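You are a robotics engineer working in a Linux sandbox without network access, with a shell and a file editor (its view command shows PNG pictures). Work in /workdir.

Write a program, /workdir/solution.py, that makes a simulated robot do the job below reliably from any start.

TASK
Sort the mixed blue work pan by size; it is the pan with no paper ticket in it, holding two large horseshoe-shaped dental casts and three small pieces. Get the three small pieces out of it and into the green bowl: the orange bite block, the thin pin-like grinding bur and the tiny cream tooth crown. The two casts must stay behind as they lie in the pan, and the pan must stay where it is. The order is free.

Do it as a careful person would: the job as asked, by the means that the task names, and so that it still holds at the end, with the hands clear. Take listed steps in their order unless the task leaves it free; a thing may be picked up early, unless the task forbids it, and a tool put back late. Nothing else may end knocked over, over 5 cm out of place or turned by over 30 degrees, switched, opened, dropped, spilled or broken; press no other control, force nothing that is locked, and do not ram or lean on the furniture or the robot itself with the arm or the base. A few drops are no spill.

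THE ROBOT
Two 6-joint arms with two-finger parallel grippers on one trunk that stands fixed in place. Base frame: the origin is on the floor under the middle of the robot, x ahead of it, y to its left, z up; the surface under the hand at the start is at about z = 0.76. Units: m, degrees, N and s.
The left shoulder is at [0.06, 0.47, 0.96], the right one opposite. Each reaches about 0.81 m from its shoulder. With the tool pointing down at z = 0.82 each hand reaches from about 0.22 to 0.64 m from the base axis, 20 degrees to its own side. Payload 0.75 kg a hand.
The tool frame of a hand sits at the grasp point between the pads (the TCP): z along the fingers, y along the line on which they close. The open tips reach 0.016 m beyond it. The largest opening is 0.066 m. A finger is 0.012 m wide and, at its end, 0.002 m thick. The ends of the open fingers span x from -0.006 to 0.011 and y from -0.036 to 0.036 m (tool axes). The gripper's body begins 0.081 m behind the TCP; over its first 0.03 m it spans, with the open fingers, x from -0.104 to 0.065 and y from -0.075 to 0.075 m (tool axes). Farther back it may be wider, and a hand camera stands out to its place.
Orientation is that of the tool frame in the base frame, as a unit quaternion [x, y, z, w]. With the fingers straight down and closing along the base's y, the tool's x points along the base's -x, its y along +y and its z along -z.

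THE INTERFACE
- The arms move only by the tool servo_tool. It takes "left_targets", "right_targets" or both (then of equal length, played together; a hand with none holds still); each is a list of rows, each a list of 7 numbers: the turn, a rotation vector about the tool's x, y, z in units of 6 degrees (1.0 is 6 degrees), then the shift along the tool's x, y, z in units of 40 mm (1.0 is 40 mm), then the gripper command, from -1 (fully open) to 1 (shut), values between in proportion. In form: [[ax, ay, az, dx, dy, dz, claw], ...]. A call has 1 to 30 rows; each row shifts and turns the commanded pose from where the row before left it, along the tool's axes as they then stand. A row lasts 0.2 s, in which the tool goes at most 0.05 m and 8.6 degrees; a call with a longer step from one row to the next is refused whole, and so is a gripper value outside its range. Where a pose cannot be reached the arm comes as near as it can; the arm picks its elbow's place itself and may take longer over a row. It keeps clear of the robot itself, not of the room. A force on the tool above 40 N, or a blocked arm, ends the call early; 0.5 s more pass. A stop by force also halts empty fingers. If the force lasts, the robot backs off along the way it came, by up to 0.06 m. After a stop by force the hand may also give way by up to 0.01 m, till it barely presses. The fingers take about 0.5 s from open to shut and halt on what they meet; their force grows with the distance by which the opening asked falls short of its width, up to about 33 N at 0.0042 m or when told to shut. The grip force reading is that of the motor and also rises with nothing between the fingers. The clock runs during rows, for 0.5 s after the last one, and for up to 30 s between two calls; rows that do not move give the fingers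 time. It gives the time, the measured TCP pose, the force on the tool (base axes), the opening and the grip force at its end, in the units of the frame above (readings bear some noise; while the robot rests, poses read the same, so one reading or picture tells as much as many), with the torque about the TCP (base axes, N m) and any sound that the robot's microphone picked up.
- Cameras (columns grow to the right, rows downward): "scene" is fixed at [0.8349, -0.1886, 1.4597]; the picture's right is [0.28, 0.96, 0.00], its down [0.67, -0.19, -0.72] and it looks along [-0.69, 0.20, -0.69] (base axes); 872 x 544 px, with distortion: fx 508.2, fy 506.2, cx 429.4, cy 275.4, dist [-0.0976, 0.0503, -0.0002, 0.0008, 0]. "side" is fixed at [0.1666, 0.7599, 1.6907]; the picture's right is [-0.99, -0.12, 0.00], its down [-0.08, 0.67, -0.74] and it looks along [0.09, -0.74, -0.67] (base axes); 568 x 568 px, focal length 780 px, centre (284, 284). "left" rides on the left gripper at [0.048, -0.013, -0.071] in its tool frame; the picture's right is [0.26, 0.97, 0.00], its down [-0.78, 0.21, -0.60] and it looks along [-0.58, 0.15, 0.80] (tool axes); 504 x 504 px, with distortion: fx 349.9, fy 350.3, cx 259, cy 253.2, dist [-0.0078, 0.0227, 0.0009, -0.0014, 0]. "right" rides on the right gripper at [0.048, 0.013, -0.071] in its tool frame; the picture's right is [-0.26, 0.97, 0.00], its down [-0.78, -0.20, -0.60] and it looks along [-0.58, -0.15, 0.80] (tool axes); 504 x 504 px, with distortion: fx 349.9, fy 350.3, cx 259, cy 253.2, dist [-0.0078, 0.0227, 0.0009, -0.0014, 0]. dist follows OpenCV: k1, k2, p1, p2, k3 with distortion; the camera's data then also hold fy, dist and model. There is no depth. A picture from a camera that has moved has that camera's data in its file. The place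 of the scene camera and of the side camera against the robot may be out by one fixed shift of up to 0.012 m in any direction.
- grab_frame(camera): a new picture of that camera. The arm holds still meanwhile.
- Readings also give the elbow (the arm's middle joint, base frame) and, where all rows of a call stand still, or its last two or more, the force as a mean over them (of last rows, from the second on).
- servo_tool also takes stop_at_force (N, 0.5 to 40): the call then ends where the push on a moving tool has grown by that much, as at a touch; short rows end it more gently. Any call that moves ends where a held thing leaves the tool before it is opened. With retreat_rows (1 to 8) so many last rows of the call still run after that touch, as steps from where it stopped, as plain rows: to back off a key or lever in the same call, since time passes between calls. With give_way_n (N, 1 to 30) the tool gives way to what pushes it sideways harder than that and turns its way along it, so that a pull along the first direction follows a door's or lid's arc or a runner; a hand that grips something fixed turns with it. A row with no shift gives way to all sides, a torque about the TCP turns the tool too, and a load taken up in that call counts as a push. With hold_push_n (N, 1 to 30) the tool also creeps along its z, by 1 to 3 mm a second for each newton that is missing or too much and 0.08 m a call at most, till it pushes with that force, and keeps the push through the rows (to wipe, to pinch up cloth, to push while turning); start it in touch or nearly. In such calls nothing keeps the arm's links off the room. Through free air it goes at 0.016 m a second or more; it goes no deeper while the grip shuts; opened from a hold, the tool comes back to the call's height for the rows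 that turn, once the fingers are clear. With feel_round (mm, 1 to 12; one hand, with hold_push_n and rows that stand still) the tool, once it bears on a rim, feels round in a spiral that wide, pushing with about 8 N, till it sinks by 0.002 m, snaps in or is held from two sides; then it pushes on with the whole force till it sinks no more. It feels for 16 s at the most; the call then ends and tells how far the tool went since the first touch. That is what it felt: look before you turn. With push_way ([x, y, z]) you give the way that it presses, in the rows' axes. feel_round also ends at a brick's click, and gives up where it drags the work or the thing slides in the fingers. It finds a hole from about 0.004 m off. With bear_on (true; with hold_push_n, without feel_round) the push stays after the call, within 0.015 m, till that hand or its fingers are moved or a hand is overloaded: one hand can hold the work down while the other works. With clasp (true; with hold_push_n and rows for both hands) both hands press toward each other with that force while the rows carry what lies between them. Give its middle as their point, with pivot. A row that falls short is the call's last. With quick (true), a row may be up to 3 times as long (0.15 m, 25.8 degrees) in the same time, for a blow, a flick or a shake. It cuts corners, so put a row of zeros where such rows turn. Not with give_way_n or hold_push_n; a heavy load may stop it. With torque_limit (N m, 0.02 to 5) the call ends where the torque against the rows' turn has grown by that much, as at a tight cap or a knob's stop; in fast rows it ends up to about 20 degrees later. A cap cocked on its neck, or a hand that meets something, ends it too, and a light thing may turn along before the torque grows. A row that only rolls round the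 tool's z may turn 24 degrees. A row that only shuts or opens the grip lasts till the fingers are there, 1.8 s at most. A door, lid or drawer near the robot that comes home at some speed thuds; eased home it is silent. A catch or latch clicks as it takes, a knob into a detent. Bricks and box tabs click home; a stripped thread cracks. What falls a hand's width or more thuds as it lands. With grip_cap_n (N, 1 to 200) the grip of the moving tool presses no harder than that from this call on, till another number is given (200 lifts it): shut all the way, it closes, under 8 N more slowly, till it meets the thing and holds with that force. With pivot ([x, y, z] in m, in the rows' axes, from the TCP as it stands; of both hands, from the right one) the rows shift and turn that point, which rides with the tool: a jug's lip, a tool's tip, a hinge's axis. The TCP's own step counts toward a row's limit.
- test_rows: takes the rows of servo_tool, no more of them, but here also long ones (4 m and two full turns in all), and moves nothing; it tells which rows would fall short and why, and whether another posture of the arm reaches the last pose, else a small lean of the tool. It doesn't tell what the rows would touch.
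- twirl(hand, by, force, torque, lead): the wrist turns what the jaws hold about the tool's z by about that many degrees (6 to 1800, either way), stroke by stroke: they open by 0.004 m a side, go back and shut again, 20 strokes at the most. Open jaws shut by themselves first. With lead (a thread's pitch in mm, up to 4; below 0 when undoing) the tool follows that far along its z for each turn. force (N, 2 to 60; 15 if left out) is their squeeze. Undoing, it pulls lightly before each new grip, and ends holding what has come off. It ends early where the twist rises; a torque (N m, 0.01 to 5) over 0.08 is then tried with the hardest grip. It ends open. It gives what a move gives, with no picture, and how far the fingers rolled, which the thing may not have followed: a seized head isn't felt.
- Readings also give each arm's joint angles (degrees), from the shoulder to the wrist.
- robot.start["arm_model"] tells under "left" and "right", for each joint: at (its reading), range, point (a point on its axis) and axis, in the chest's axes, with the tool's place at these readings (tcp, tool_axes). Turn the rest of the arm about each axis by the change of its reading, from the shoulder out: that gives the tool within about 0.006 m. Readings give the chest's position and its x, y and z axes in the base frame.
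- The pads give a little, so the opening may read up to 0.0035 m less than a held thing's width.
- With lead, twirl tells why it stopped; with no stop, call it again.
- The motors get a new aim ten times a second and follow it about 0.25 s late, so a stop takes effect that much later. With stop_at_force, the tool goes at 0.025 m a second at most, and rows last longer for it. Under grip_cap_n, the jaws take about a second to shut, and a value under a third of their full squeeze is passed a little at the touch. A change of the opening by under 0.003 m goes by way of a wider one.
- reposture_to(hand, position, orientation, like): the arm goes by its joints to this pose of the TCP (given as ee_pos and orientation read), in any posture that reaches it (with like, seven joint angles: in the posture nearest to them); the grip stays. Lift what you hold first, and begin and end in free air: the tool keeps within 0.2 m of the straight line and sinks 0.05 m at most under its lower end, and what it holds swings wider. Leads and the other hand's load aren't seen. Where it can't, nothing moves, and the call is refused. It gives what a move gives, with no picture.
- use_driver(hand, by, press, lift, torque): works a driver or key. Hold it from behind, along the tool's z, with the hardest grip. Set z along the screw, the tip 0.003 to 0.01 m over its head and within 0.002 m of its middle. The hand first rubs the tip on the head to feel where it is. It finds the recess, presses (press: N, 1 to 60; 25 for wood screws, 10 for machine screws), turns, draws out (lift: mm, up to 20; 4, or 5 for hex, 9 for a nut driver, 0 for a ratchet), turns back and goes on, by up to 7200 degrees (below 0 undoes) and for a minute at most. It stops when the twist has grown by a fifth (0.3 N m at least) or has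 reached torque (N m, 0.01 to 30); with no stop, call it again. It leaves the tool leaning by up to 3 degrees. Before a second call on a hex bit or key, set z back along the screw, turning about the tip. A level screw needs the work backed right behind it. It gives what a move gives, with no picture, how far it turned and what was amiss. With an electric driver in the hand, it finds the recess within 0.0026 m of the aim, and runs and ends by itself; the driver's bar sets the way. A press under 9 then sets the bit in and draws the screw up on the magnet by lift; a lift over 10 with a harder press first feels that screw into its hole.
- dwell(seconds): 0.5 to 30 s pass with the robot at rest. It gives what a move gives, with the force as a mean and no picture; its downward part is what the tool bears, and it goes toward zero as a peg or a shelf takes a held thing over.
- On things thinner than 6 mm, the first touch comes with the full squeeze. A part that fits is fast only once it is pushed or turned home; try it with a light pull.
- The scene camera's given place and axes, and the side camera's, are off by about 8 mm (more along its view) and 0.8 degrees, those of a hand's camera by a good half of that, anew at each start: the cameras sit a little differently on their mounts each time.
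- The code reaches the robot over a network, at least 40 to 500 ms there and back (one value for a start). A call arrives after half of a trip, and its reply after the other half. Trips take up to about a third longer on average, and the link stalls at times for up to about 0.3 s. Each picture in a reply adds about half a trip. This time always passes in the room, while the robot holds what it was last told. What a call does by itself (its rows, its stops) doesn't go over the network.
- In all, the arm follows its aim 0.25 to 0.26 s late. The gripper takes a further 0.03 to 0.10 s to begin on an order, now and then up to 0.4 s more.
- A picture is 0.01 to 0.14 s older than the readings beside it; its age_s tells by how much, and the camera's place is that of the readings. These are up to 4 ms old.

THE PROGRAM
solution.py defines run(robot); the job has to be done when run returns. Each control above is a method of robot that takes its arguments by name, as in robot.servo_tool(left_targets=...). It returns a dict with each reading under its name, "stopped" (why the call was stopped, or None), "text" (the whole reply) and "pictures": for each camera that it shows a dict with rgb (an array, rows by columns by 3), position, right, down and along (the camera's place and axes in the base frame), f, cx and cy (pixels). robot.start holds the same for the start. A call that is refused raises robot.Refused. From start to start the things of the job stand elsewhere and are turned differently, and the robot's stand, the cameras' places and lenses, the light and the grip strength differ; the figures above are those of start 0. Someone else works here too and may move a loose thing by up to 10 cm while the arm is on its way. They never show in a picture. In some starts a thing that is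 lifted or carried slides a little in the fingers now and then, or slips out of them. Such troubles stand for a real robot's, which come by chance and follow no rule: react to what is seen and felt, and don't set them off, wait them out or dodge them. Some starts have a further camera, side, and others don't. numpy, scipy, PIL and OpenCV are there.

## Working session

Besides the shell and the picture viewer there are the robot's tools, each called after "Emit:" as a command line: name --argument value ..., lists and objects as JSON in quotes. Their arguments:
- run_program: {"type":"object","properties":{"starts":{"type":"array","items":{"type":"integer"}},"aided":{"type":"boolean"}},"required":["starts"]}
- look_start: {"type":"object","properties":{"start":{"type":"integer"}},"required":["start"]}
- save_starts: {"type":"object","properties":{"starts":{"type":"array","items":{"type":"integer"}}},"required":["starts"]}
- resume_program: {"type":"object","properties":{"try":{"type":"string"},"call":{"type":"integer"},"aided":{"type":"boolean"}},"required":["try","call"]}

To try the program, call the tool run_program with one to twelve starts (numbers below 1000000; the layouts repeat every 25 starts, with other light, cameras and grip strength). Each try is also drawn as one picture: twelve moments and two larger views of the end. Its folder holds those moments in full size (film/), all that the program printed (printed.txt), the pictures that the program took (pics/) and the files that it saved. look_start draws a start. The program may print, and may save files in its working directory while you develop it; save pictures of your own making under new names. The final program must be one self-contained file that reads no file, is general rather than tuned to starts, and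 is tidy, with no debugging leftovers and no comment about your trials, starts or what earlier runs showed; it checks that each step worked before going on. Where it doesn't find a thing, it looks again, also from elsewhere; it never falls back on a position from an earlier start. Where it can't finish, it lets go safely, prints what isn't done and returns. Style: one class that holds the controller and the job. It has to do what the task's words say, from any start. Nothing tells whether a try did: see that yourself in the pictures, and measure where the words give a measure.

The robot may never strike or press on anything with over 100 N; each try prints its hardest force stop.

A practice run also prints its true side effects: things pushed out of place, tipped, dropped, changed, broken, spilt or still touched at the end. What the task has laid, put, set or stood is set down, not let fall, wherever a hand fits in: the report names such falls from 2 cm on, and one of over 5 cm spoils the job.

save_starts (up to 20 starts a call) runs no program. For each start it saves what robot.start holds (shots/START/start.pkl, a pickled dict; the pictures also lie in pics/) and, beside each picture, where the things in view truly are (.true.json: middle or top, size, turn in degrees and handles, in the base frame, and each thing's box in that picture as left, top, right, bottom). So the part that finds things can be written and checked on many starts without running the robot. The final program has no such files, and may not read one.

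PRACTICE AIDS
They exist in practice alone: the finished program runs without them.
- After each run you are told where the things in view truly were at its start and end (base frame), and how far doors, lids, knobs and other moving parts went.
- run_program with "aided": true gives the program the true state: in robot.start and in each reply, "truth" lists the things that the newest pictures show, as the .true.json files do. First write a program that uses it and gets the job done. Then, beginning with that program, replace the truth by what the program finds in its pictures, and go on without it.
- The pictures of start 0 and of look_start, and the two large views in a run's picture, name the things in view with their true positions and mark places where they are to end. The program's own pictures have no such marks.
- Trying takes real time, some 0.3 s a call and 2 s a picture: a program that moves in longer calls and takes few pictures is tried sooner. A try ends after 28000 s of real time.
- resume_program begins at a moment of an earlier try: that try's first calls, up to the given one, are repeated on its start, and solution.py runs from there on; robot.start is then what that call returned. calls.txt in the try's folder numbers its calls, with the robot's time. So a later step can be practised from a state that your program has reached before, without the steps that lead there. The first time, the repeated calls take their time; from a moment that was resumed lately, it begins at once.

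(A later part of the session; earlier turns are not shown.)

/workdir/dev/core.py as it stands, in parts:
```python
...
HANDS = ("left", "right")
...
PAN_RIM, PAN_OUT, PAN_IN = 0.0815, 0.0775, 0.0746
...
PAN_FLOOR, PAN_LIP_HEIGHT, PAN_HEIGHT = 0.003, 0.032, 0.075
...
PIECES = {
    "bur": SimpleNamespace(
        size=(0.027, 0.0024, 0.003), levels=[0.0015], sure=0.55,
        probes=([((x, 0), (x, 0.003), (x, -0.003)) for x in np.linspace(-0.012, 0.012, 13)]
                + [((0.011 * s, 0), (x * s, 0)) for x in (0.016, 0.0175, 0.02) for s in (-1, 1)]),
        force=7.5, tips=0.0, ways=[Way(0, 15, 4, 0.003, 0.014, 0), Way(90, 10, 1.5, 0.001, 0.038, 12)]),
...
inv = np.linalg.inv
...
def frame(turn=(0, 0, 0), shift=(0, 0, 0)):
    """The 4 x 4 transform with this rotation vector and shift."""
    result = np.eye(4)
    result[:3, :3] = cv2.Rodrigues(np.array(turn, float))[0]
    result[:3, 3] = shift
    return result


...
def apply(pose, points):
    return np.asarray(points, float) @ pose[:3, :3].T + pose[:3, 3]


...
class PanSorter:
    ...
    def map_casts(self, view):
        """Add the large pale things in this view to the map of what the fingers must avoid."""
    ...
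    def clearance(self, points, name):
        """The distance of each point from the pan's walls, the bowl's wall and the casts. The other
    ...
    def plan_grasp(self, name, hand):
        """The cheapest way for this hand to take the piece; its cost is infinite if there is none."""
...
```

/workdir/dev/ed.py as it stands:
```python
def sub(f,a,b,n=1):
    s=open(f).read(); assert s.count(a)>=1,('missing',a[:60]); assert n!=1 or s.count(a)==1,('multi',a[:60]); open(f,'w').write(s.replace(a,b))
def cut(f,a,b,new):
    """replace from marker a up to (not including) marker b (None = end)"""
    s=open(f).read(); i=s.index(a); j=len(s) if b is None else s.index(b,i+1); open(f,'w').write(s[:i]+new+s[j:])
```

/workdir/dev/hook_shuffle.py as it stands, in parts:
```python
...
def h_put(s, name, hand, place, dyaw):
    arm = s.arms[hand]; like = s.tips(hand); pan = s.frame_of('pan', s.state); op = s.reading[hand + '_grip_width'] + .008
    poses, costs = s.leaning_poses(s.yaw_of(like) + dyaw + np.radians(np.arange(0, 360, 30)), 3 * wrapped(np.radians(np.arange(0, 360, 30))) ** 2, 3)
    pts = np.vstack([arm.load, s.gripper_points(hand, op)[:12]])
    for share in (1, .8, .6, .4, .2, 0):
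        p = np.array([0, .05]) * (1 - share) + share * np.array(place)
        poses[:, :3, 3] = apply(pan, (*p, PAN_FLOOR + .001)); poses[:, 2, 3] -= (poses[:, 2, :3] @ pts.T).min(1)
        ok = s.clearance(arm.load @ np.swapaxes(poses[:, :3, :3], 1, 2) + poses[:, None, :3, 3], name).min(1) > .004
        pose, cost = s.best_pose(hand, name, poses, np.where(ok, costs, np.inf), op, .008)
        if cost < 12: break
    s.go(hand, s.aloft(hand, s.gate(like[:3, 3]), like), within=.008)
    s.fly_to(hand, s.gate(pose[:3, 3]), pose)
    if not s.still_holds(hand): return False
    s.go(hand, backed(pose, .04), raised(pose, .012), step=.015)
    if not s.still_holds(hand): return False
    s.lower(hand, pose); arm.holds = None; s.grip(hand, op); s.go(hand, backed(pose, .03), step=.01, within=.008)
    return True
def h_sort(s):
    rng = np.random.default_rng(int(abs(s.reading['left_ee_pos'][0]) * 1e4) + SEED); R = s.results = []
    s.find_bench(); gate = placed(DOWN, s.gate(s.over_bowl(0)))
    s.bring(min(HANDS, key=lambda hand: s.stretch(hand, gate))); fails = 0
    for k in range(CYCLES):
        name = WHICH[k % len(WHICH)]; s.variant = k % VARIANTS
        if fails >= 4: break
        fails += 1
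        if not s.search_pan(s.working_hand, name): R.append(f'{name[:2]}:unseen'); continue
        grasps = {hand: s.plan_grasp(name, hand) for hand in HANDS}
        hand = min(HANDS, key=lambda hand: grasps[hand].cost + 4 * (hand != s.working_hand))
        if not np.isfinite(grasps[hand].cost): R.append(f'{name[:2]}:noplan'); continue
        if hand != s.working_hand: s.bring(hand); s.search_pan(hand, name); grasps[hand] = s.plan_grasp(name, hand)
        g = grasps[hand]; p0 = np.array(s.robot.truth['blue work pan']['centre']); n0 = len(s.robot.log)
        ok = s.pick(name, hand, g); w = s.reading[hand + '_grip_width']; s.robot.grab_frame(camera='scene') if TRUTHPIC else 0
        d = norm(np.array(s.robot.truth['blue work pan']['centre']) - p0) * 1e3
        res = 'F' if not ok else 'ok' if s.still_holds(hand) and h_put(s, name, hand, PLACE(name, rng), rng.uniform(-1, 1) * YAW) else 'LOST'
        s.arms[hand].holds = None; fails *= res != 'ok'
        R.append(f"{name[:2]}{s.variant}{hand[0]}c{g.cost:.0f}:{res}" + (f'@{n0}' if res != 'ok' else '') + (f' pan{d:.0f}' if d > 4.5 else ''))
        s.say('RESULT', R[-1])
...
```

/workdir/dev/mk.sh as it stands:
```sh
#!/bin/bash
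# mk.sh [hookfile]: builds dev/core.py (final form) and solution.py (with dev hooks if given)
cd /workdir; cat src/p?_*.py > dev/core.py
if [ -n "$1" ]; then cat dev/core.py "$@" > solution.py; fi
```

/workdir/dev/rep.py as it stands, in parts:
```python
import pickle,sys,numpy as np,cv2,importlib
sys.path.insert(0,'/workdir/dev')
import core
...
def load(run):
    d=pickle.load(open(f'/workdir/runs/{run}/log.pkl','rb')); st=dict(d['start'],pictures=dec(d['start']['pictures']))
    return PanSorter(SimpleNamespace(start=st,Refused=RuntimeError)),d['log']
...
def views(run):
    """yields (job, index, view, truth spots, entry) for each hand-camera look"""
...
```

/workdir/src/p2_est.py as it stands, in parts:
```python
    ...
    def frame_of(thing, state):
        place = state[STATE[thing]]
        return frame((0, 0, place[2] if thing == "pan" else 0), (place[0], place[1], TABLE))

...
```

```bash
cd /workdir; grep -v ' cr ' runs/013_start16/trace.txt | cut -c1-150 | head -75; export OMP_NUM_THREADS=1; python3 - <<'E'
import sys; sys.path.insert(0,'dev')
from rep import *
j,log=load('013_start16'); p=None
for i,e in enumerate(log):
    s=e['state'][:5]
    if p is None or abs(s-p).max()>.003: print(i+1,np.round(s,3)); p=s
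E
```

```text
  1   2.5   mv l find_bench/park/go z161.1 err [-0.4 -0.7  1.1] rot0.3 F [ 2 -2  6] w 0.0661
  2   5.2   mv l find_bench/park/go z163.9 err [-0.1 -2.3  3.9] rot2.1 F [ 8 -9 -1] w 0.0661
  3   7.9   mv r find_bench/park/go z161.2 err [-0.9 -0.2  1.2] rot0.3 F [ 2  2  6] w 0.0661
  4  10.0   mv r find_bench/park/go z164.6 err [ 2.1  2.0  4.6] rot1.6 F [ 8  9  0] w 0.0661
  6  10.0 SURVEY_BENCH ['pan', 'bowl'] -> True 
  6  10.0 FIND_BENCH -> True 
  7  17.9 GRIP right 7.5 -> 0.0002 0.0
  8  21.4   mv r bring/go z133.9 err [-0.8 -1.1 -6.1] rot0.9 F [-10 -20  -4] w 0.0661
  9  21.4   look {'pan': (63, 75), 'bowl': (33, 36)}
  9  21.4 BRING right -> None 
 10  25.7   mv r search_pan/fly_to/go z100.6 err [-0.2  1.5 -4.4] rot0.6 F [-16 -18   0] w 0.0661
 11  25.7   look {'pan': (28, 29), 'bowl': (0, 0)}
 11  25.7   sight bur True [-14.3  57.0] m0.70 err None
 11  25.7   sight crown True [ -0.2 104.0] m0.83 err None
 11  25.7   sight bite block True [ 0.1  2.3] m0.93 err None
 11  25.7 SEARCH_PAN right bur -> True 
 11  25.7   plan bur left 0.014 0.0 [-180.0    5.0    4.0] cost 6.4 room 10 st 0.951
 11  25.7   plan bur right 0.014 0.0 [169.0   5.0  -4.0] cost 6.7 room 10 st 0.950
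 12  43.4   mv r pick/line_up/fly_to/go z97.2 err [ 1.0  1.8 -7.8] rot0.3 F [20 22 -1] w 0.0138
 13  44.7   mv r pick/line_up/fly_to/go z104.6 err [-0.4  0.3 -0.4] rot0.4 F [14 18 -3] w 0.0138
 14  44.7   look {'pan': (4, 4), 'bowl': (14, 14)}
 14  44.7   sight bur False False False err False
 15  51.0   mv r pick/line_up/go z46.9 err [ 2.8  3.4  3.1] rot0.8 F [-18 -24   0] w 0.0138
 16  52.2   mv r pick/line_up/go z39.2 err [-0.9 -2.2 -4.7] rot0.5 F [19 26 -4] w 0.0138
 17  53.5   mv r pick/line_up/go z43.7 err [-1.0 -2.3 -0.2] rot0.7 F [ 0  0 -6] w 0.0138
 18  53.5   look {'pan': (2, 2), 'bowl': (0, 0)}
 18  53.5   sight bur True [-14.5  56.0] m0.67 err None
 19  58.8   mv r pick/line_up/go z31.2 err [-0.0  1.3  3.2] rot0.5 F [-13 -16   3] w 0.0138
 25  65.1 LOWER right -> False 
 26  65.1   look {'pan': (0, 0), 'bowl': (0, 0)}
 26  65.1   sight bur True [-12.5  56.0] m0.66 err None
 26  65.1 LINE_UP bur right -> True 
 34  77.6 LOWER right 0.008 -> True 
 35  79.7 GRIP right 7.5 -> 0.0015 9.5
 36  81.5   mv r pick/go z41.8 err [-1.6 -1.9 -1.8] rot0.9 F [18 24 -6] w 0.0015
 36  81.5 PICK bur right -> True 
 37  85.0   mv r put/go z105.8 err [ 0.5  0.4  0.8] rot0.5 F [10 21 -2] w 0.0015
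 38  85.0   look {'pan': (0, 0), 'bowl': (15, 18)}
 39  87.9   mv r put/go z107.4 err [ 0.4 -0.2  2.4] rot0.3 F [-11 -22  -2] w 0.0015
 40  90.2   mv r put/set_down/go z28.7 err [ 0.5 -0.0  3.5] rot0.6 F [ 2  6  5] w 0.0015
 44  94.3 LOWER right -> False 
 45  95.7 GRIP right 0.0115 7.5 -> 0.0117 0.1
 46  97.6   mv r put/set_down/go z33.0 err [-0.1 -1.9 -2.2] rot0.5 F [ 0 -2 -8] w 0.0117
 46  97.6 PUT bur right -> True 
 47  99.2   mv r in_bowl/go z73.6 err [-0.6 -1.4 -1.4] rot0.3 F [-1 -4 -8] w 0.0297
 48  99.2   look {'pan': (0, 0), 'bowl': (9, 9)}
 48  99.2 IN_BOWL bur right -> True 
 49 102.2   mv r search_pan/rise/go z103.9 err [-0.2  0.0 -1.1] rot0.4 F [ 0 -3 -8] w 0.0297
 50 107.3   mv r search_pan/fly_to/go z105.7 err [ 1.3  0.4  0.7] rot0.2 F [ -8 -10   2] w 0.0658
 51 107.3   look {'pan': (28, 29), 'bowl': (0, 0)}
 51 107.3   sight crown True [   0.2  108.1] m0.83 err None
 51 107.3   sight bite block True [ 0.6  6.4] m0.94 err None
 51 107.3 SEARCH_PAN right crown -> True 
 51 107.3   plan crown left 0.025 0.0 [90.0  5.0 -3.0] cost 2.1 room 17 st 0.905
 51 107.3   plan crown right 0.025 0.0 [ 60.0 -25.0   9.0] cost 6.8 room 10 st 0.938
 52 117.6   mv r bring/park/go z160.2 err [-1.6 -0.5  0.2] rot0.5 F [ 2  3 -8] w 0.0658
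 53 120.9   mv r bring/park/go z165.7 err [ 0.6  1.2  5.7] rot1.6 F [ 8  9  0] w 0.0658
 54 126.4 GRIP left 7.5 -> 0.0002 0.1
 55 129.8   mv l bring/go z131.5 err [ 0.2 -0.9 -8.5] rot1.3 F [-10  20  -2] w 0.0662
 56 131.1   mv l bring/go z133.0 err [ 0.6 -0.1 -7.0] rot1.0 F [ 12 -19  -1] w 0.0662
 57 131.1   look {'pan': (53, 56), 'bowl': (44, 44)}
 57 131.1 BRING left -> None 
 58 134.6   mv l search_pan/fly_to/go z108.5 err [-1.1 -1.4  3.5] rot0.7 F [-15  19   1] w 0.0662
 59 134.6   look {'pan': (39, 43), 'bowl': (0, 0)}
 59 134.6   sight crown True [   0.2  101.5] m0.85 err None
 59 134.6   sight bite block True [-0.3 -0.2] m0.93 err None
 59 134.6 SEARCH_PAN left crown -> True 
 59 134.6   plan crown left 0.025 0.0 [ 29.0 -10.0  -3.0] cost 2.3 room 11 st 0.927
 60 143.4   mv l pick/line_up/fly_to/go z105.7 err [-1.4  0.5  0.7] rot0.3 F [-13  20  -1] w 0.0391
 61 143.4   look {'pan': (34, 35), 'bowl': (0, 0)}
 61 143.4   sight crown True [-0.2 99.8] m0.85 err None
 62 148.7   mv l pick/line_up/go z47.1 err [-0.9 -0.8  0.7] rot0.5 F [-17  20   1] w 0.026
 63 148.7   look {'pan': (14, 14), 'bowl': (0, 0)}
 63 148.7   sight crown True [-0.6 99.0] m0.88 err None
 64 152.1   mv l pick/line_up/go z38.5 err [-0.1 -0.6  0.4] rot0.2 F [-16  18   2] w 0.0256
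1 [0. 0. 0. 0. 0.]
7 [ 0.437 -0.047 -0.     0.291 -0.006]
10 [ 0.447 -0.06  -0.02   0.3    0.013]
12 [ 0.448 -0.059 -0.01   0.3    0.012]
39 [ 0.447 -0.059 -0.006  0.3    0.012]
52 [ 0.448 -0.058 -0.001  0.3    0.012]
58 [ 0.452 -0.059 -0.029  0.304  0.008]
60 [ 0.45  -0.058 -0.019  0.302  0.008]
94 [ 0.45  -0.057 -0.016  0.3    0.009]
108 [ 0.452 -0.054 -0.012  0.302  0.01 ]
```

View /workdir/runs/013_start16/film.png

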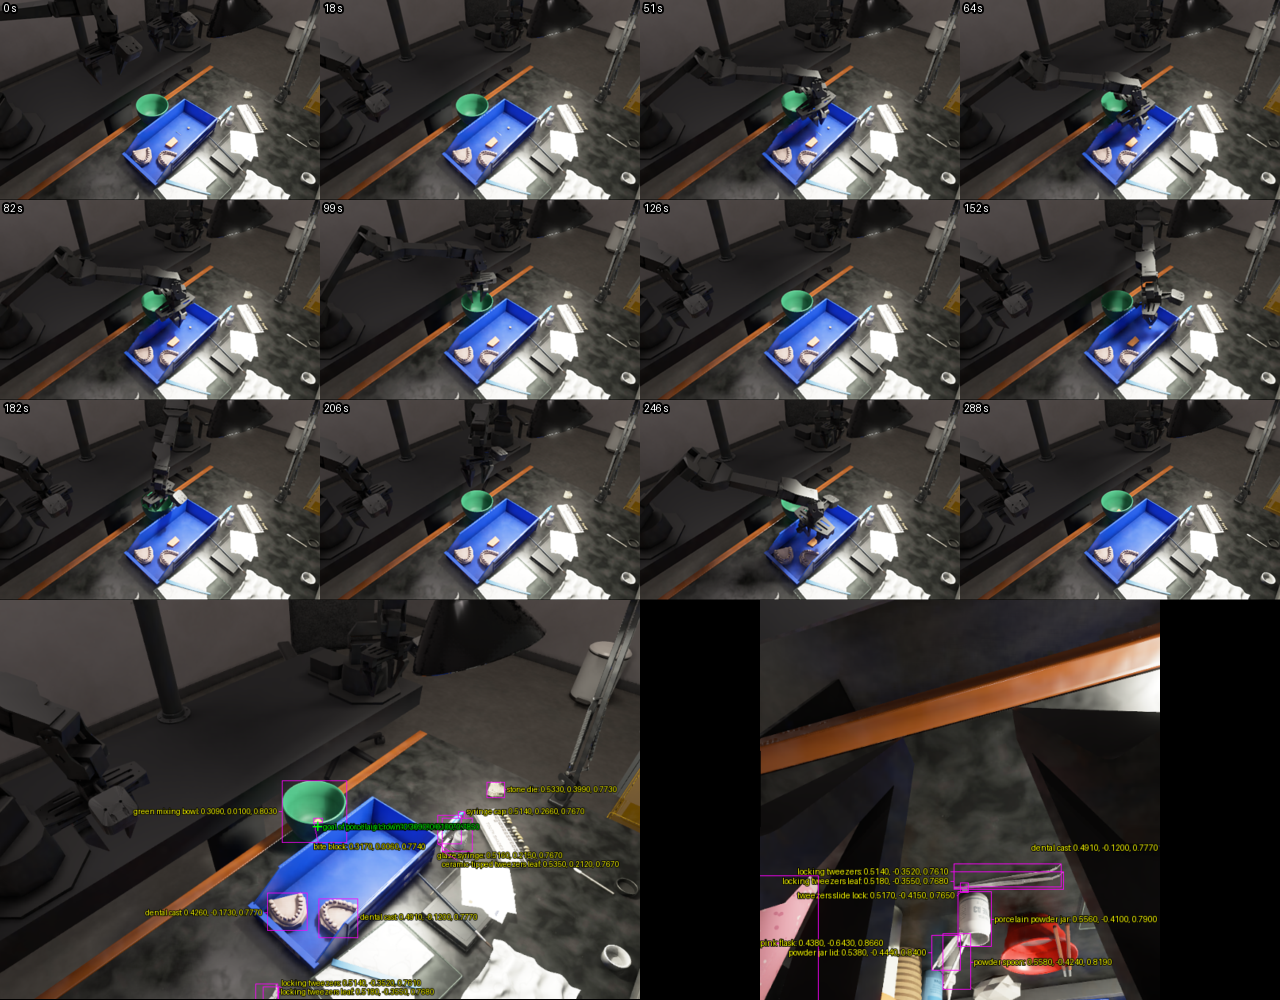

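```bash
cd /workdir; cat dev/t_map.py
```

```text
# feasibility map of the grasp planner over the pan
import sys; sys.path.insert(0,'dev')
from rep import *
import time
run,name=sys.argv[1:3]; ang=np.radians(float(sys.argv[3]))
for j,i,v,S,e in views(run):
    if 'search_pan' in e['stack']: j.map_casts(v); break
cv2.imwrite('dev/casts.png',(j.cast_distance.T.clip(0,.05)*5000).astype(np.uint8))
t0=time.time(); xs=eval(sys.argv[4]); ys=eval(sys.argv[5])
for y in ys:
    row=[]
    for x in xs:
        j.spots={name:SimpleNamespace(place=np.array([x,y])*1e-3,angle=ang)}
        G={h:j.plan_grasp(name,h) for h in HANDS}; h=min(G,key=lambda h:G[h].cost); g=G[h]
        if not np.isfinite(g.cost): row.append('        ---            '); continue
        a=Rotation.from_matrix(g.pose[:3,:3]@DOWN[:3,:3]).as_euler('ZYX',degrees=True)
        row.append(f"{h[0]}{g.cost:3.0f} o{g.opening*1e3:2.0f} {a[0]:4.0f},{a[1]:3.0f},{a[2]:3.0f} r{j.room(h,name,g.pose,g.opening)*1e3:<2.0f}")
    print(f'{y:4d}',' | '.join(row))
print('s per plan',(time.time()-t0)/len(xs)/len(ys)/2)
```

```bash
cd /workdir; export OMP_NUM_THREADS=1; cat > dev/t_mc.py <<'E'
import sys; sys.path.insert(0,'dev')
from rep import *
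rng=np.random.default_rng(1)
HOME={'bur':((-.013,.055),0),'crown':((0,.1),0),'bite block':((.001,0),np.pi/2)}
for run in sys.argv[2:]:
    for j,i,v,S,e in views(run):
        if 'search_pan' in e['stack']: j.map_casts(v); break
    j.delivered=[]
    for name in PIECES:
        res=[]
        while len(res)<int(sys.argv[1]):
            a=rng.uniform(0,2*np.pi); p=np.array(HOME[name][0])+rng.uniform(.03,.1)*np.array([np.cos(a),np.sin(a)]); ang=HOME[name][1]+(rng.uniform(-.15,.15) if name!='crown' else 0)
            later=list(PIECES)[list(PIECES).index(name)+1:]
            j.spots={n:SimpleNamespace(place=np.array(HOME[n][0]),angle=HOME[n][1]) for n in later}
            box=np.array(list(product((-.5,0,.5),(-.5,0,.5),(0.5,))))*PIECES[name].size
            pts=apply(j.frame_of('pan',j.state)@frame((0,0,ang),(*p,PAN_FLOOR)),box)
            loc=apply(inv(j.frame_of('pan',j.state)),pts)
            if abs(loc[:,0]).max()>PAN_IN-.003 or abs(loc[:,1]).max()>.157 or j.clearance(pts,name).min()<.003: continue
            j.spots[name]=SimpleNamespace(place=p,angle=ang)
            res.append((min(j.plan_grasp(name,h).cost for h in HANDS),p))
        c=np.array([r[0] for r in res])
        print(run,name,'<8: %d <16: %d <40: %d inf: %d'%((c<8).sum(),(c<16).sum(),(c<40).sum(),np.isinf(c).sum()),[tuple((r[1]*1e3).round().astype(int).tolist()) for r in res if np.isinf(r[0])])
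E
(python3 dev/t_mc.py 30 013_start16 013_start14 013_start27 > /tmp/a.txt & python3 dev/t_mc.py 30 013_start15 011_start6 > /tmp/b.txt; wait); cat /tmp/a.txt /tmp/b.txt
```

```text
Still running in the background as job /tmp/bash_jobs.1000/647494e142be (pid 5019).
```

```bash
cat /tmp/a.txt /tmp/b.txt
```

```text
013_start16 bur <8: 24 <16: 28 <40: 30 inf: 0 []
013_start16 crown <8: 26 <16: 28 <40: 30 inf: 0 []
013_start16 bite block <8: 18 <16: 28 <40: 30 inf: 0 []
013_start14 bur <8: 23 <16: 30 <40: 30 inf: 0 []
013_start14 crown <8: 27 <16: 30 <40: 30 inf: 0 []
013_start14 bite block <8: 24 <16: 30 <40: 30 inf: 0 []
013_start27 bur <8: 24 <16: 27 <40: 30 inf: 0 []
013_start27 crown <8: 30 <16: 30 <40: 30 inf: 0 []
013_start27 bite block <8: 25 <16: 30 <40: 30 inf: 0 []
013_start15 bur <8: 24 <16: 29 <40: 30 inf: 0 []
013_start15 crown <8: 27 <16: 30 <40: 30 inf: 0 []
013_start15 bite block <8: 13 <16: 29 <40: 30 inf: 0 []
011_start6 bur <8: 23 <16: 29 <40: 30 inf: 0 []
011_start6 crown <8: 27 <16: 30 <40: 30 inf: 0 []
011_start6 bite block <8: 28 <16: 30 <40: 30 inf: 0 []
```

```bash
cd /workdir; cat > dev/cfg.py <<'E'
SEED=1; CYCLES=18; WHICH=['bite block','crown','bur']; VARIANTS=1; TRUTHPIC=False; YAW=.15
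def PLACE(name,rng):
    s=rng.choice([-1,1])
    if name=='bite block': return (s*rng.uniform(.04,.058),rng.uniform(-.005,.03))
    if name=='crown': return (s*rng.uniform(.05,.066),rng.uniform(.08,.14)) if rng.random()<.6 else (rng.uniform(-.05,.05),rng.uniform(.135,.152))
    return (s*rng.uniform(.04,.058),rng.uniform(.06,.11)) if rng.random()<.7 else (rng.uniform(-.04,.04),rng.uniform(.125,.15))
E
python3 - <<'E'
import sys; sys.path.insert(0,'/workdir/dev')
from ed import *
f='/workdir/dev/hook_shuffle.py'
sub(f,'for share in (1, .8, .6, .4, .2, 0):','for share in (1, .93, .85, .7, .5, .2, 0):')
sub(f,'if cost < 12: break','if cost < 14: break')
sub(f,"R.append(f\"{name[:2]}{s.variant}{hand[0]}c{g.cost:.0f}:{res}\"","R.append(f\"{name[:2]}{s.variant}{hand[0]}c{g.cost:.0f}({at[0]:.0f},{at[1]:.0f}):{res}\"")
sub(f,"g = grasps[hand]; p0","at = s.spots[name].place * 1e3; g = grasps[hand]; p0")
E
dev/mk.sh dev/hook.py dev/hook_shuffle.py dev/cfg.py
```

```text
(no output)
```

Emit:
run_program --starts '[28,29,30,32]' --aided true

```text
start 28: the program ran to its end; ended at 1442 s after 540 calls; force stops 0; side effects: none; picture: runs/014_start28/film.png
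truly, at the start (base frame, m): bite block middle [0.456, -0.06, 0.769], turned -90.0 degrees; green mixing bowl middle [0.312, -0.02, 0.803], turned -90.0 degrees; grinding bur middle [0.442, -0.005, 0.764], turned -90.0 degrees; porcelain crown middle [0.455, 0.04, 0.768], turned -90.0 degrees; dental cast middle [0.425, -0.179, 0.777], turned 61.0 degrees; dental cast middle [0.489, -0.125, 0.777], turned -79.0 degrees; lamp head middle [0.473, 0.14, 1.257], turned to -0.0 degrees (shut 0.0, open 35.0); lamp button middle [0.457, 0.1, 1.302], slid to -0.0 (shut 0.0, open 0.003); blue work pan middle [0.455, -0.06, 0.797], turned 0.0 degrees; blue spatula middle [0.608, -0.155, 0.771], turned 26.0 degrees; paper tissue middle [0.595, -0.142, 0.768]; locking tweezers leaf middle [0.518, -0.355, 0.768], turned to 4.5 degrees (shut 0.0, open 4.0); locking tweezers middle [0.514, -0.352, 0.761], turned 89.0 degrees; paper tissue middle [0.62, -0.158, 0.769]; lid middle [0.559, 0.172, 0.82], turned -115.0 degrees; glass slab middle [0.622, -0.148, 0.763], turned -97.0 degrees
truly, at the end (base frame, m): bite block middle [0.411, -0.048, 0.769], turned -72.0 degrees; green mixing bowl middle [0.312, -0.02, 0.803], turned -90.0 degrees; grinding bur middle [0.501, 0.034, 0.765], turned 30.0 degrees; porcelain crown middle [0.45, 0.072, 0.768], turned -174.0 degrees; dental cast middle [0.425, -0.174, 0.777], turned 62.0 degrees; dental cast middle [0.489, -0.12, 0.777], turned -78.0 degrees; locking tweezers leaf middle [0.518, -0.355, 0.768], turned to 4.5 degrees (shut 0.0, open 4.0); locking tweezers middle [0.514, -0.352, 0.761], turned 89.0 degrees; syringe cap middle [0.515, 0.265, 0.767], turned 91.0 degrees; powder jar lid middle [0.538, -0.444, 0.84], turned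 to 128.0 degrees (shut 0.0, open 170.0); tweezers slide lock middle [0.517, -0.415, 0.765], slid to 0.0 (shut 0.0, open 0.08); stone die middle [0.533, 0.399, 0.773], turned -70.0 degrees; glaze syringe middle [0.516, 0.215, 0.767], turned 91.0 degrees; powder spoon middle [0.558, -0.424, 0.819], turned -81.0 degrees; pink flask lid middle [0.438, -0.643, 0.975], turned -90.0 degrees; porcelain powder jar middle [0.556, -0.41, 0.79], turned -160.0 degrees
truly, parts that move: lamp head turns from 0 (shut) to 35 (open) degrees: -0 at the start, -0 to -0 on the way, -0 at the end; lamp button slides from 0 (shut) to 3 (open) mm: -0 at the start, -0 to -0 on the way, -0 at the end; locking tweezers leaf turns from 0 (shut) to 4 (open) degrees: 4.5 at the start, 4.5 to 4.5 on the way, 4.5 at the end; syringe plunger slides from 0 (shut) to 45 (open) mm: -0 at the start, -0 to -0 on the way, -0 at the end; ceramic-tipped tweezers leaf turns from 0 (shut) to 4 (open) degrees: 4.5 at the start, 4.5 to 4.5 on the way, 4.5 at the end; powder jar lid turns from 0 (shut) to 170 (open) degrees: 128 at the start, 128 to 128 on the way, 128 at the end; tweezers slide lock slides from 0 (shut) to 80 (open) mm: 0 at the start, 0 to 0 on the way, 0 at the end
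Not seen in the bowl: bur, crown, bite block
t 1441.9 calls 540 ['LINE_UP bur right -> False ', 'PICK bur right -> False ', 'SEARCH_PAN right bur -> False ', 'LINE_UP bur right -> False ', 'PICK bur right -> False ']
bi0rc1(0,0):ok cr0rc11(1,102):ok bu0rc17(-13,55):ok bi0rc3(37,28):ok cr0rc12(57,121):ok bu0rc3(-2,47):F@195 bi0rc5(-47,18):ok cr0rc11(27,138):ok bu:unseen bi0rc18(-13,40):ok cr0rc14(58,124):ok bu0rc2(2,41):F@348 bi0rc24(35,-2):ok cr0rc10(51,123):ok bu0rc2(2,40):ok bi0rc8(-44,29):ok cr0rc8(54,104):F@495 bu0rc5(53,77):ok

start 29: the program ran to its end; ended at 1375 s after 583 calls; force stops 0; side effects: none; picture: runs/014_start29/film.png
truly, at the start (base frame, m): bite block middle [0.406, -0.01, 0.769], turned -90.0 degrees; green mixing bowl middle [0.262, 0.03, 0.803], turned -90.0 degrees; grinding bur middle [0.392, 0.045, 0.764], turned -90.0 degrees; porcelain crown middle [0.405, 0.09, 0.768], turned -90.0 degrees; dental cast middle [0.375, -0.129, 0.777], turned 61.0 degrees; dental cast middle [0.439, -0.075, 0.777], turned -79.0 degrees; lamp head middle [0.423, 0.19, 1.257], turned to -0.0 degrees (shut 0.0, open 35.0); lamp button middle [0.407, 0.15, 1.302], slid to -0.0 (shut 0.0, open 0.003); blue work pan middle [0.405, -0.01, 0.797], turned 0.0 degrees; blue spatula middle [0.558, -0.105, 0.771], turned 26.0 degrees; paper tissue middle [0.545, -0.092, 0.768]; paper tissue middle [0.57, -0.108, 0.769]; glass slab middle [0.572, -0.098, 0.763], turned -97.0 degrees; stirring stick middle [0.59, -0.237, 0.82], turned -1.0 degrees; stirring stick middle [0.59, -0.249, 0.819], turned 2.0 degrees; locking tweezers leaf middle [0.468, -0.305, 0.768], turned to 4.5 degrees (shut 0.0, open 4.0)
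truly, at the end (base frame, m): bite block middle [0.443, 0.023, 0.769], turned 171.0 degrees; green mixing bowl middle [0.262, 0.03, 0.803], turned -90.0 degrees; grinding bur middle [0.398, 0.141, 0.765], turned 1.0 degrees; porcelain crown middle [0.381, 0.13, 0.768], turned 32.0 degrees; dental cast middle [0.374, -0.123, 0.777], turned 62.0 degrees; dental cast middle [0.437, -0.069, 0.777], turned -78.0 degrees; powder jar lid middle [0.488, -0.394, 0.84], turned to 128.0 degrees (shut 0.0, open 170.0); pink flask lid middle [0.388, -0.593, 0.975], turned -90.0 degrees; tweezers slide lock middle [0.467, -0.365, 0.765], slid to 0.0 (shut 0.0, open 0.08); syringe cap middle [0.465, 0.317, 0.767], turned 91.0 degrees; locking tweezers leaf middle [0.468, -0.305, 0.768], turned to 4.5 degrees (shut 0.0, open 4.0); locking tweezers middle [0.464, -0.302, 0.761], turned 89.0 degrees; pink flask middle [0.388, -0.593, 0.866], turned -90.0 degrees; glaze syringe middle [0.466, 0.266, 0.767], turned 91.0 degrees; powder spoon middle [0.508, -0.374, 0.819], turned -81.0 degrees; porcelain powder jar middle [0.506, -0.36, 0.79], turned -160.0 degrees
truly, parts that move: lamp head turns from 0 (shut) to 35 (open) degrees: -0 at the start, -0 to -0 on the way, -0 at the end; lamp button slides from 0 (shut) to 3 (open) mm: -0 at the start, -0 to -0 on the way, -0 at the end; locking tweezers leaf turns from 0 (shut) to 4 (open) degrees: 4.5 at the start, 4.5 to 4.5 on the way, 4.5 at the end; syringe plunger slides from 0 (shut) to 45 (open) mm: -0 at the start, -0 to -0 on the way, 0 at the end; ceramic-tipped tweezers leaf turns from 0 (shut) to 4 (open) degrees: 4.5 at the start, 4.5 to 4.5 on the way, 4.5 at the end; powder jar lid turns from 0 (shut) to 170 (open)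 degrees: 128 at the start, 128 to 128 on the way, 128 at the end; tweezers slide lock slides from 0 (shut) to 80 (open) mm: 0 at the start, 0 to 0 on the way, 0 at the end
Not seen in the bowl: bur, crown, bite block
t 1375.3 calls 583 ['LINE_UP bite block left -> False ', 'PICK bite block left -> False ']
bi0lc1(1,1):ok cr0lc0(1,102):ok bu0lc1(-13,56):ok bi0lc9(-39,-1):ok cr0lc4(-50,115):ok bu0lc3(62,69):ok bi0lc9(-45,17):F@213 cr0lc3(-51,107):ok bu0lc5(-31,55):ok pan6 bi0lc8(-45,16):ok cr0lc5(63,103):ok bu0lc17(18,149):ok bi0lc2(-34,37):ok cr0lc7(-5,149):ok bu0lc3(-45,68):ok bi0lc2(-36,30):ok cr0lc6(35,145):ok bu0lc3(-56,98):ok

start 30: the program ran to its end; ended at 1463 s after 585 calls; force stops 0; side effects: none; picture: runs/014_start30/film.png
truly, at the start (base frame, m): bite block middle [0.456, -0.01, 0.769], turned -90.0 degrees; green mixing bowl middle [0.312, 0.03, 0.803], turned -90.0 degrees; grinding bur middle [0.442, 0.045, 0.764], turned -90.0 degrees; porcelain crown middle [0.455, 0.09, 0.768], turned -90.0 degrees; dental cast middle [0.425, -0.129, 0.777], turned 61.0 degrees; dental cast middle [0.489, -0.075, 0.777], turned -79.0 degrees; lamp head middle [0.473, 0.19, 1.257], turned to -0.0 degrees (shut 0.0, open 35.0); blue work pan middle [0.455, -0.01, 0.797], turned 0.0 degrees; lamp button middle [0.457, 0.15, 1.302], slid to -0.0 (shut 0.0, open 0.003); lid middle [0.559, 0.222, 0.82], turned -115.0 degrees; syringe plunger middle [0.518, 0.185, 0.767], slid to -0.0 (shut 0.0, open 0.045); glaze syringe middle [0.516, 0.263, 0.767], turned 92.0 degrees; paper tissue middle [0.595, -0.092, 0.768]; blue spatula middle [0.608, -0.105, 0.771], turned 26.0 degrees; thinner bottle middle [0.559, 0.222, 0.792], turned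 -115.0 degrees; ceramic-tipped tweezers leaf middle [0.535, 0.262, 0.767], turned to 4.5 degrees (shut 0.0, open 4.0)
truly, at the end (base frame, m): bite block middle [0.429, -0.006, 0.769], turned 69.0 degrees; green mixing bowl middle [0.311, 0.06, 0.803], turned -91.0 degrees; grinding bur middle [0.522, 0.064, 0.764], turned -132.0 degrees; porcelain crown middle [0.553, 0.122, 0.768], turned 78.0 degrees; dental cast middle [0.431, -0.125, 0.777], turned 55.0 degrees; dental cast middle [0.5, -0.077, 0.777], turned -85.0 degrees; pink flask lid middle [0.438, -0.593, 0.975], turned -90.0 degrees; powder jar lid middle [0.538, -0.394, 0.84], turned to 128.0 degrees (shut 0.0, open 170.0); pink flask middle [0.438, -0.593, 0.866], turned -90.0 degrees; locking tweezers leaf middle [0.518, -0.305, 0.768], turned to 4.5 degrees (shut 0.0, open 4.0); tweezers slide lock middle [0.517, -0.364, 0.765], slid to 0.0 (shut 0.0, open 0.08); locking tweezers middle [0.514, -0.302, 0.761], turned 89.0 degrees; syringe cap middle [0.514, 0.314, 0.767], turned 92.0 degrees; glaze syringe middle [0.516, 0.263, 0.767], turned 92.0 degrees; powder spoon middle [0.558, -0.374, 0.819], turned -81.0 degrees; porcelain powder jar middle [0.556, -0.36, 0.79], turned -160.0 degrees
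truly, parts that move: lamp head turns from 0 (shut) to 35 (open) degrees: -0 at the start, -0 to -0 on the way, -0 at the end; lamp button slides from 0 (shut) to 3 (open) mm: -0 at the start, -0 to -0 on the way, -0 at the end; syringe plunger slides from 0 (shut) to 45 (open) mm: -0 at the start, -0 to -0 on the way, -0 at the end; ceramic-tipped tweezers leaf turns from 0 (shut) to 4 (open) degrees: 4.5 at the start, 4.5 to 4.5 on the way, 4.5 at the end; locking tweezers leaf turns from 0 (shut) to 4 (open) degrees: 4.5 at the start, 4.5 to 4.5 on the way, 4.5 at the end; powder jar lid turns from 0 (shut) to 170 (open) degrees: 128 at the start, 128 to 128 on the way, 128 at the end; tweezers slide lock slides from 0 (shut) to 80 (open) mm: 0 at the start, 0 to 0 on the way, 0 at the end
Not seen in the bowl: bur, crown, bite block
t 1462.9 calls 585 ['LINE_UP bur left -> False ', 'PICK bur left -> False ', 'LINE_UP bur left -> False ', 'PICK bur left -> False ', 'LINE_UP bur left -> False ', 'PICK bur left -> False ']
bi0lc5(1,-1):ok cr0lc0(0,101):ok bu0lc2(-14,55):F@83 bi0lc9(44,0):ok cr0lc7(16,145):ok bu0lc3(-13,59):F@175 bi0lc7(50,22):ok cr0lc13(41,147):ok bu0lc4(-13,56):ok bi0lc8(-39,19):ok cr0lc13(-57,128):ok bu0lc19(-38,136):F@373 bi0lc10(-43,18):ok cr0lc14(63,133):F@428 bu0lc19(-38,135):ok bi0lc25(-49,17):ok cr0lc19(65,137):F@529 bu0lc5(61,79):ok

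start 32: the program ran to its end; ended at 1508 s after 611 calls; force stops 1, the hardest at 40 N; side effects: none; picture: runs/014_start32/film.png
truly, at the start (base frame, m): bite block middle [0.386, -0.33, 0.769], turned -135.0 degrees; green mixing bowl middle [0.313, -0.199, 0.803], turned -135.0 degrees; grinding bur middle [0.415, -0.281, 0.764], turned -135.0 degrees; porcelain crown middle [0.456, -0.258, 0.768], turned -135.0 degrees; dental cast middle [0.28, -0.391, 0.777], turned 16.0 degrees; dental cast middle [0.363, -0.399, 0.777], turned -124.0 degrees; blue work pan middle [0.385, -0.329, 0.797], turned -45.0 degrees; lamp head middle [0.539, -0.2, 1.257], turned to -0.0 degrees (shut 0.0, open 35.0); blue spatula middle [0.426, -0.504, 0.771], turned -19.0 degrees; paper tissue middle [0.427, -0.486, 0.768]; stirring stick middle [0.356, -0.62, 0.82], turned -46.0 degrees; paper tissue middle [0.433, -0.514, 0.769]; stirring stick middle [0.347, -0.629, 0.819], turned -43.0 degrees; glass slab middle [0.441, -0.509, 0.763], turned -142.0 degrees; locking tweezers leaf middle [0.222, -0.581, 0.768], turned to 4.5 degrees (shut 0.0, open 4.0); locking tweezers middle [0.221, -0.577, 0.761], turned 44.0 degrees
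truly, at the end (base frame, m): bite block middle [0.393, -0.283, 0.769], turned 136.0 degrees; green mixing bowl middle [0.313, -0.199, 0.803], turned -135.0 degrees; porcelain crown middle [0.525, -0.263, 0.768], turned 48.0 degrees; dental cast middle [0.291, -0.39, 0.777], turned 13.0 degrees; dental cast middle [0.373, -0.402, 0.777], turned -127.0 degrees; blue work pan middle [0.401, -0.333, 0.797], turned -48.0 degrees; locking tweezers leaf middle [0.222, -0.581, 0.768], turned to 4.5 degrees (shut 0.0, open 4.0); blue spatula middle [0.426, -0.504, 0.771], turned -19.0 degrees; paper tissue middle [0.427, -0.486, 0.768]; locking tweezers middle [0.221, -0.577, 0.761], turned 44.0 degrees; paper tissue middle [0.433, -0.514, 0.769]; glass slab middle [0.442, -0.509, 0.763], turned -142.0 degrees; stirring stick middle [0.356, -0.62, 0.82], turned -46.0 degrees; stirring stick middle [0.347, -0.629, 0.819], turned -43.0 degrees; tweezers slide lock middle [0.178, -0.623, 0.765], slid to 0.0 (shut 0.0, open 0.08); powder jar lid middle [0.173, -0.659, 0.84], turned to 128.0 degrees (shut 0.0, open 170.0)
truly, parts that move: lamp head turns from 0 (shut) to 35 (open) degrees: -0 at the start, -0 to -0 on the way, -0 at the end; locking tweezers leaf turns from 0 (shut) to 4 (open) degrees: 4.5 at the start, 4.5 to 4.5 on the way, 4.5 at the end; tweezers slide lock slides from 0 (shut) to 80 (open) mm: 0 at the start, 0 to 0 on the way, 0 at the end; powder jar lid turns from 0 (shut) to 170 (open) degrees: 128 at the start, 128 to 128 on the way, 128 at the end; syringe plunger slides from 0 (shut) to 45 (open) mm: -0 at the start, -0 to -0 on the way, -0 at the end; ceramic-tipped tweezers leaf turns from 0 (shut) to 4 (open) degrees: 4.5 at the start, 4.5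 to 4.5 on the way, 4.5 at the end
Not seen in the bowl: bur, crown, bite block
t 1508.2 calls 611 ['PICK crown right -> False ', 'PICK bur right -> False ', ' STOP stopped in row 1 (right hand): the force on the tool p']
bi0rc0(1,0):ok cr0rc0(0,102):ok bu0rc11(-13,56):ok bi0rc17(46,2):ok cr0rc10(58,132):ok bu0rc3(-34,132):ok bi0rc1(42,25):ok cr0rc8(60,126):F@246 pan5 bu0rc4(-11,138):ok bi0rc12(-49,-8):ok cr0rc10(60,130):ok bu0rc25(-46,60):F@385 bi0rc17(46,2):F@408 cr0rc3(-35,117):ok bu0rc9(-51,59):F@481 bi0rc25(52,-1):ok cr0rc7(57,126):ok bu0rc9(-53,61):ok
```

```bash
cd /workdir; cat > dev/fl.py <<'E'
import sys,re
run=sys.argv[1]; L=open(f'runs/{run}/trace.txt').read().split('\n')
cur=[]
for l in L:
    cur.append(l)
    if 'RESULT' in l:
        if ':ok' not in l:
            k=max(i for i,x in enumerate(cur) if 'SEARCH_PAN' in x); seg=cur[k:]
            keep=[x for i,x in enumerate(seg) if ' cr ' not in x or ' cr ' not in seg[min(i+1,len(seg)-1)]]
            print('\n'.join(x[:4]+x[11:150] for x in keep if 'LINE_UP' not in x and 'PICK' not in x and 'SEARCH' not in x)); print()
        cur=[]
E
python3 dev/fl.py 014_start30; python3 dev/fl.py 014_start28
```

```text
 83  plan bur left 0.014 0.0 [ 180.0    5.0    2.0] cost 2.5 room 11 st 0.912
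 83  plan bur right 0.038 0.0 [ 90.0 -25.0   1.0] cost 23.9 room 5 st 0.955
 84  mv l pick/line_up/fly_to/go z105.6 err [ 0.1 -0.5  0.6] rot0.5 F [ 22 -26   0] w 0.0143
 85  look {'pan': (11, 12), 'bowl': (13, 14)}
 85  sight bur True [-13.2  54.4] m0.81 err [-0.2 -0.6]
 86  mv l pick/line_up/go z46.5 err [ 1.2 -1.6  2.9] rot0.6 F [ 4 -5  6] w 0.0143
 87  look {'pan': (6, 6), 'bowl': (0, 0)}
 87  sight bur True [-11.7  54.9] m0.85 err [ 1.3 -0.1]
 94  cr l z13.8 ask [-0.0 -0.0 -1.5] got [-0.6  0.5 -2.1] F [-6  9  4] w 0.0143
 94 OWER left -> False 
 95  look {'pan': (0, 0), 'bowl': (0, 0)}
 95  sight bur True [-13.9  52.2] m0.63 err [-0.9 -2.8]
 95 ESULT bu0lc2(-14,55):F@83

175  plan bur left 0.014 0.0 [ 177.0    5.0    2.0] cost 3.3 room 10 st 0.921
175  plan bur right 0.038 0.0 [ 87.0 -30.0   2.0] cost 25.6 room 4 st 0.951
176  mv l pick/line_up/fly_to/go z104.6 err [ 0.2 -0.1 -0.4] rot0.7 F [ 22 -24  -1] w 0.0142
177  look {'pan': (8, 8), 'bowl': (3, 10)}
177  sight bur True [-12.3  59.0] m0.80 err [ 1.6  3.8]
178  mv l pick/line_up/go z41.4 err [-1.7  0.3 -2.1] rot0.7 F [-8  7  2] w 0.0142
179  look {'pan': (3, 3), 'bowl': (0, 0)}
179  sight bur True [-9.1 58.1] m0.86 err [ 4.8  2.9]
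180  mv l pick/line_up/go z29.5 err [ 1.2 -2.2  1.8] rot0.3 F [-12  12   3] w 0.0142
185  cr l z12.8 ask [ 0.1 -0.3 -1.3] got [-0.1  0.4 -2.3] F [-11  11   4] w 0.0142
185 OWER left -> False 
186  look {'pan': (0, 0), 'bowl': (0, 0)}
186  sight bur True [-10.2  55.2] m0.62 err [ 3.7  0.0]
186 ESULT bu0lc3(-13,59):F@175

373  plan bur left 0.014 0.0 [-23.0  10.0  12.0] cost 19.0 room 4 st 0.939
374  mv l pick/line_up/fly_to/go z101.6 err [-0.2  1.2 -3.4] rot0.4 F [ 23 -26  -1] w 0.0141
375  look {'pan': (7, 7), 'bowl': (0, 0)}
375  sight bur False False False err False
376  mv l pick/line_up/go z46.0 err [ 1.6 -0.8  1.7] rot0.4 F [-25  24   0] w 0.0141
377  look {'pan': (6, 6), 'bowl': (0, 0)}
377  sight bur True [-38.0 135.0] m0.71 err [-0.4 -0.7]
378  mv l pick/line_up/go z28.5 err [-1.0 -0.3 -1.2] rot0.3 F [ 24 -25  -6] w 0.0141
382  cr l z15.7 ask [ 0.4 -0.5 -1.0] got [ 1.4 -1.7 -1.0] F [ 3 -3  4] w 0.0141
382 OWER left -> False 
383  look {'pan': (0, 0), 'bowl': (0, 0)}
383  sight bur False False False err False
383 ESULT bu0lc19(-38,136):F@373

428   plan crown left 0.025 0.0 [ 10.0 -35.0   9.0] cost 14.0 room 4 st 0.916
429   mv l pick/line_up/fly_to/go z107.9 err [ 0.5 -2.0  2.9] rot0.5 F [ 16 -26  -4] w 0.0254
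430   look {'pan': (28, 28), 'bowl': (0, 0)}
430   sight crown True [  63.1  135.2] m0.82 err [ 0.1  3.4]
431   mv l pick/line_up/go z43.2 err [ 1.4 -1.1  0.6] rot0.8 F [ 4 -5  5] w 0.0254
432   look {'pan': (10, 10), 'bowl': (0, 0)}
432   sight crown True [  64.0  133.7] m0.80 err [ 1.0  2.0]
433   mv l pick/line_up/go z40.8 err [-0.3  0.1 -0.4] rot0.6 F [-18  20   2] w 0.0254
438   cr l z26.7 ask [ 0.5 -0.6 -0.8] got [ 0.4 -0.6 -1.3] F [-2  0  4] w 0.0254
438 LOWER left -> False 
439   look {'pan': (8, 8), 'bowl': (0, 0)}
439   sight crown True [  64.0  133.6] m0.77 err [ 2.4  0.7]
443   cr l z9.4 ask [ 0.1  0.0 -1.6] got [-1.6  1.4 -5.5] F [-13  15   5] w 0.0254
443 LOWER left 0.0 -> False 
444 GRIP left -> 0.0 9.2
445 GRIP left 0.025 -> 0.0252 0.1
445 RESULT cr0lc14(63,133):F@428

529   plan crown left 0.019 0.0 [ 10.0 -35.0   9.0] cost 18.8 room 3 st 0.915
530   mv l pick/line_up/fly_to/go z104.3 err [-1.3 -0.7 -0.7] rot0.6 F [ 13 -21  -6] w 0.0187
531   look {'pan': (25, 25), 'bowl': (0, 0)}
531   sight crown True [  65.2  137.5] m0.83 err [ 1.9  0.4]
532   mv l pick/line_up/go z42.0 err [-1.1 -1.5 -0.2] rot0.3 F [ 1 -3  5] w 0.0187
533   look {'pan': (7, 7), 'bowl': (0, 0)}
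533   sight crown True [  65.1  137.7] m0.78 err [ 1.8  0.7]
534   mv l pick/line_up/go z41.0 err [-0.6  2.0  0.2] rot0.4 F [-17  16   4] w 0.0187
538   cr l z27.4 ask [ 0.4 -0.3 -1.5] got [ 0.1 -0.1 -2.5] F [-17  18   5] w 0.0187
538 LOWER left -> False 
539   look {'pan': (6, 6), 'bowl': (0, 0)}
539   sight crown True [  65.6  136.1] m0.70 err [ 2.3 -1.0]
543   cr l z10.2 ask [-0.2 -0.3 -1.5] got [-0.3  0.3 -2.3] F [-17  17   5] w 0.0187
543 LOWER left 0.0 -> False 
544 GRIP left -> 0.0 14.1
545 GRIP left 0.019 -> 0.019 0.1
545 RESULT cr0lc19(65,137):F@529

195  plan bur left 0.014 0.0 [-66.0 -15.0   2.0] cost 12.1 room 4 st 0.946
195  plan bur right 0.014 0.0 [ 91.0 -15.0  -0.0] cost 3.0 room 10 st 0.933
196  mv r pick/line_up/fly_to/go z105.8 err [-0.8  0.7  0.8] rot0.4 F [-21 -19  -2] w 0.0142
197  look {'pan': (23, 24), 'bowl': (0, 0)}
197  sight bur False False False err False
198  mv r pick/line_up/go z47.7 err [ 3.5  0.3  4.8] rot0.9 F [-3 -3  4] w 0.0142
199  mv r pick/line_up/go z42.1 err [-1.1  0.8 -0.8] rot0.2 F [-16 -18   2] w 0.0142
200  look {'pan': (10, 10), 'bowl': (0, 0)}
200  sight bur False False False err False
200 ESULT bu0rc3(-2,47):F@195

348  plan bur left 0.014 0.0 [-103.0  -25.0    4.0] cost 6.3 room 10 st 0.941
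348  plan bur right 0.014 0.0 [ 77.0 -15.0   2.0] cost 2.4 room 11 st 0.927
349  mv r pick/line_up/fly_to/go z105.0 err [ 0.6  1.4 -0.0] rot0.3 F [-20 -19  -3] w 0.0145
350  look {'pan': (18, 18), 'bowl': (0, 0)}
350  sight bur False False False err False
351  mv r pick/line_up/go z45.2 err [ 1.7 -0.6  2.0] rot0.5 F [ 4  5  6] w 0.0145
352  look {'pan': (13, 13), 'bowl': (0, 0)}
352  sight bur False False False err False
352 ESULT bu0rc2(2,41):F@348

495   plan crown left 0.025 0.0 [  0.0 -25.0   3.0] cost 4.8 room 11 st 0.936
495   plan crown right 0.025 0.0 [ 30.0 -35.0   3.0] cost 7.9 room 9 st 0.937
496   mv r pick/line_up/fly_to/go z105.2 err [-0.2  0.4  0.2] rot0.3 F [11 11 -5] w 0.0248
497   look {'pan': (19, 19), 'bowl': (0, 0)}
497   sight crown True [  54.4  103.4] m0.83 err [ 2.4 -0.6]
498   mv r pick/line_up/go z42.0 err [ 1.6  1.3  0.3] rot0.2 F [-15 -21   2] w 0.0248
499   look {'pan': (9, 9), 'bowl': (0, 0)}
499   sight crown False False False err False
499 RESULT cr0rc8(54,104):F@495
```

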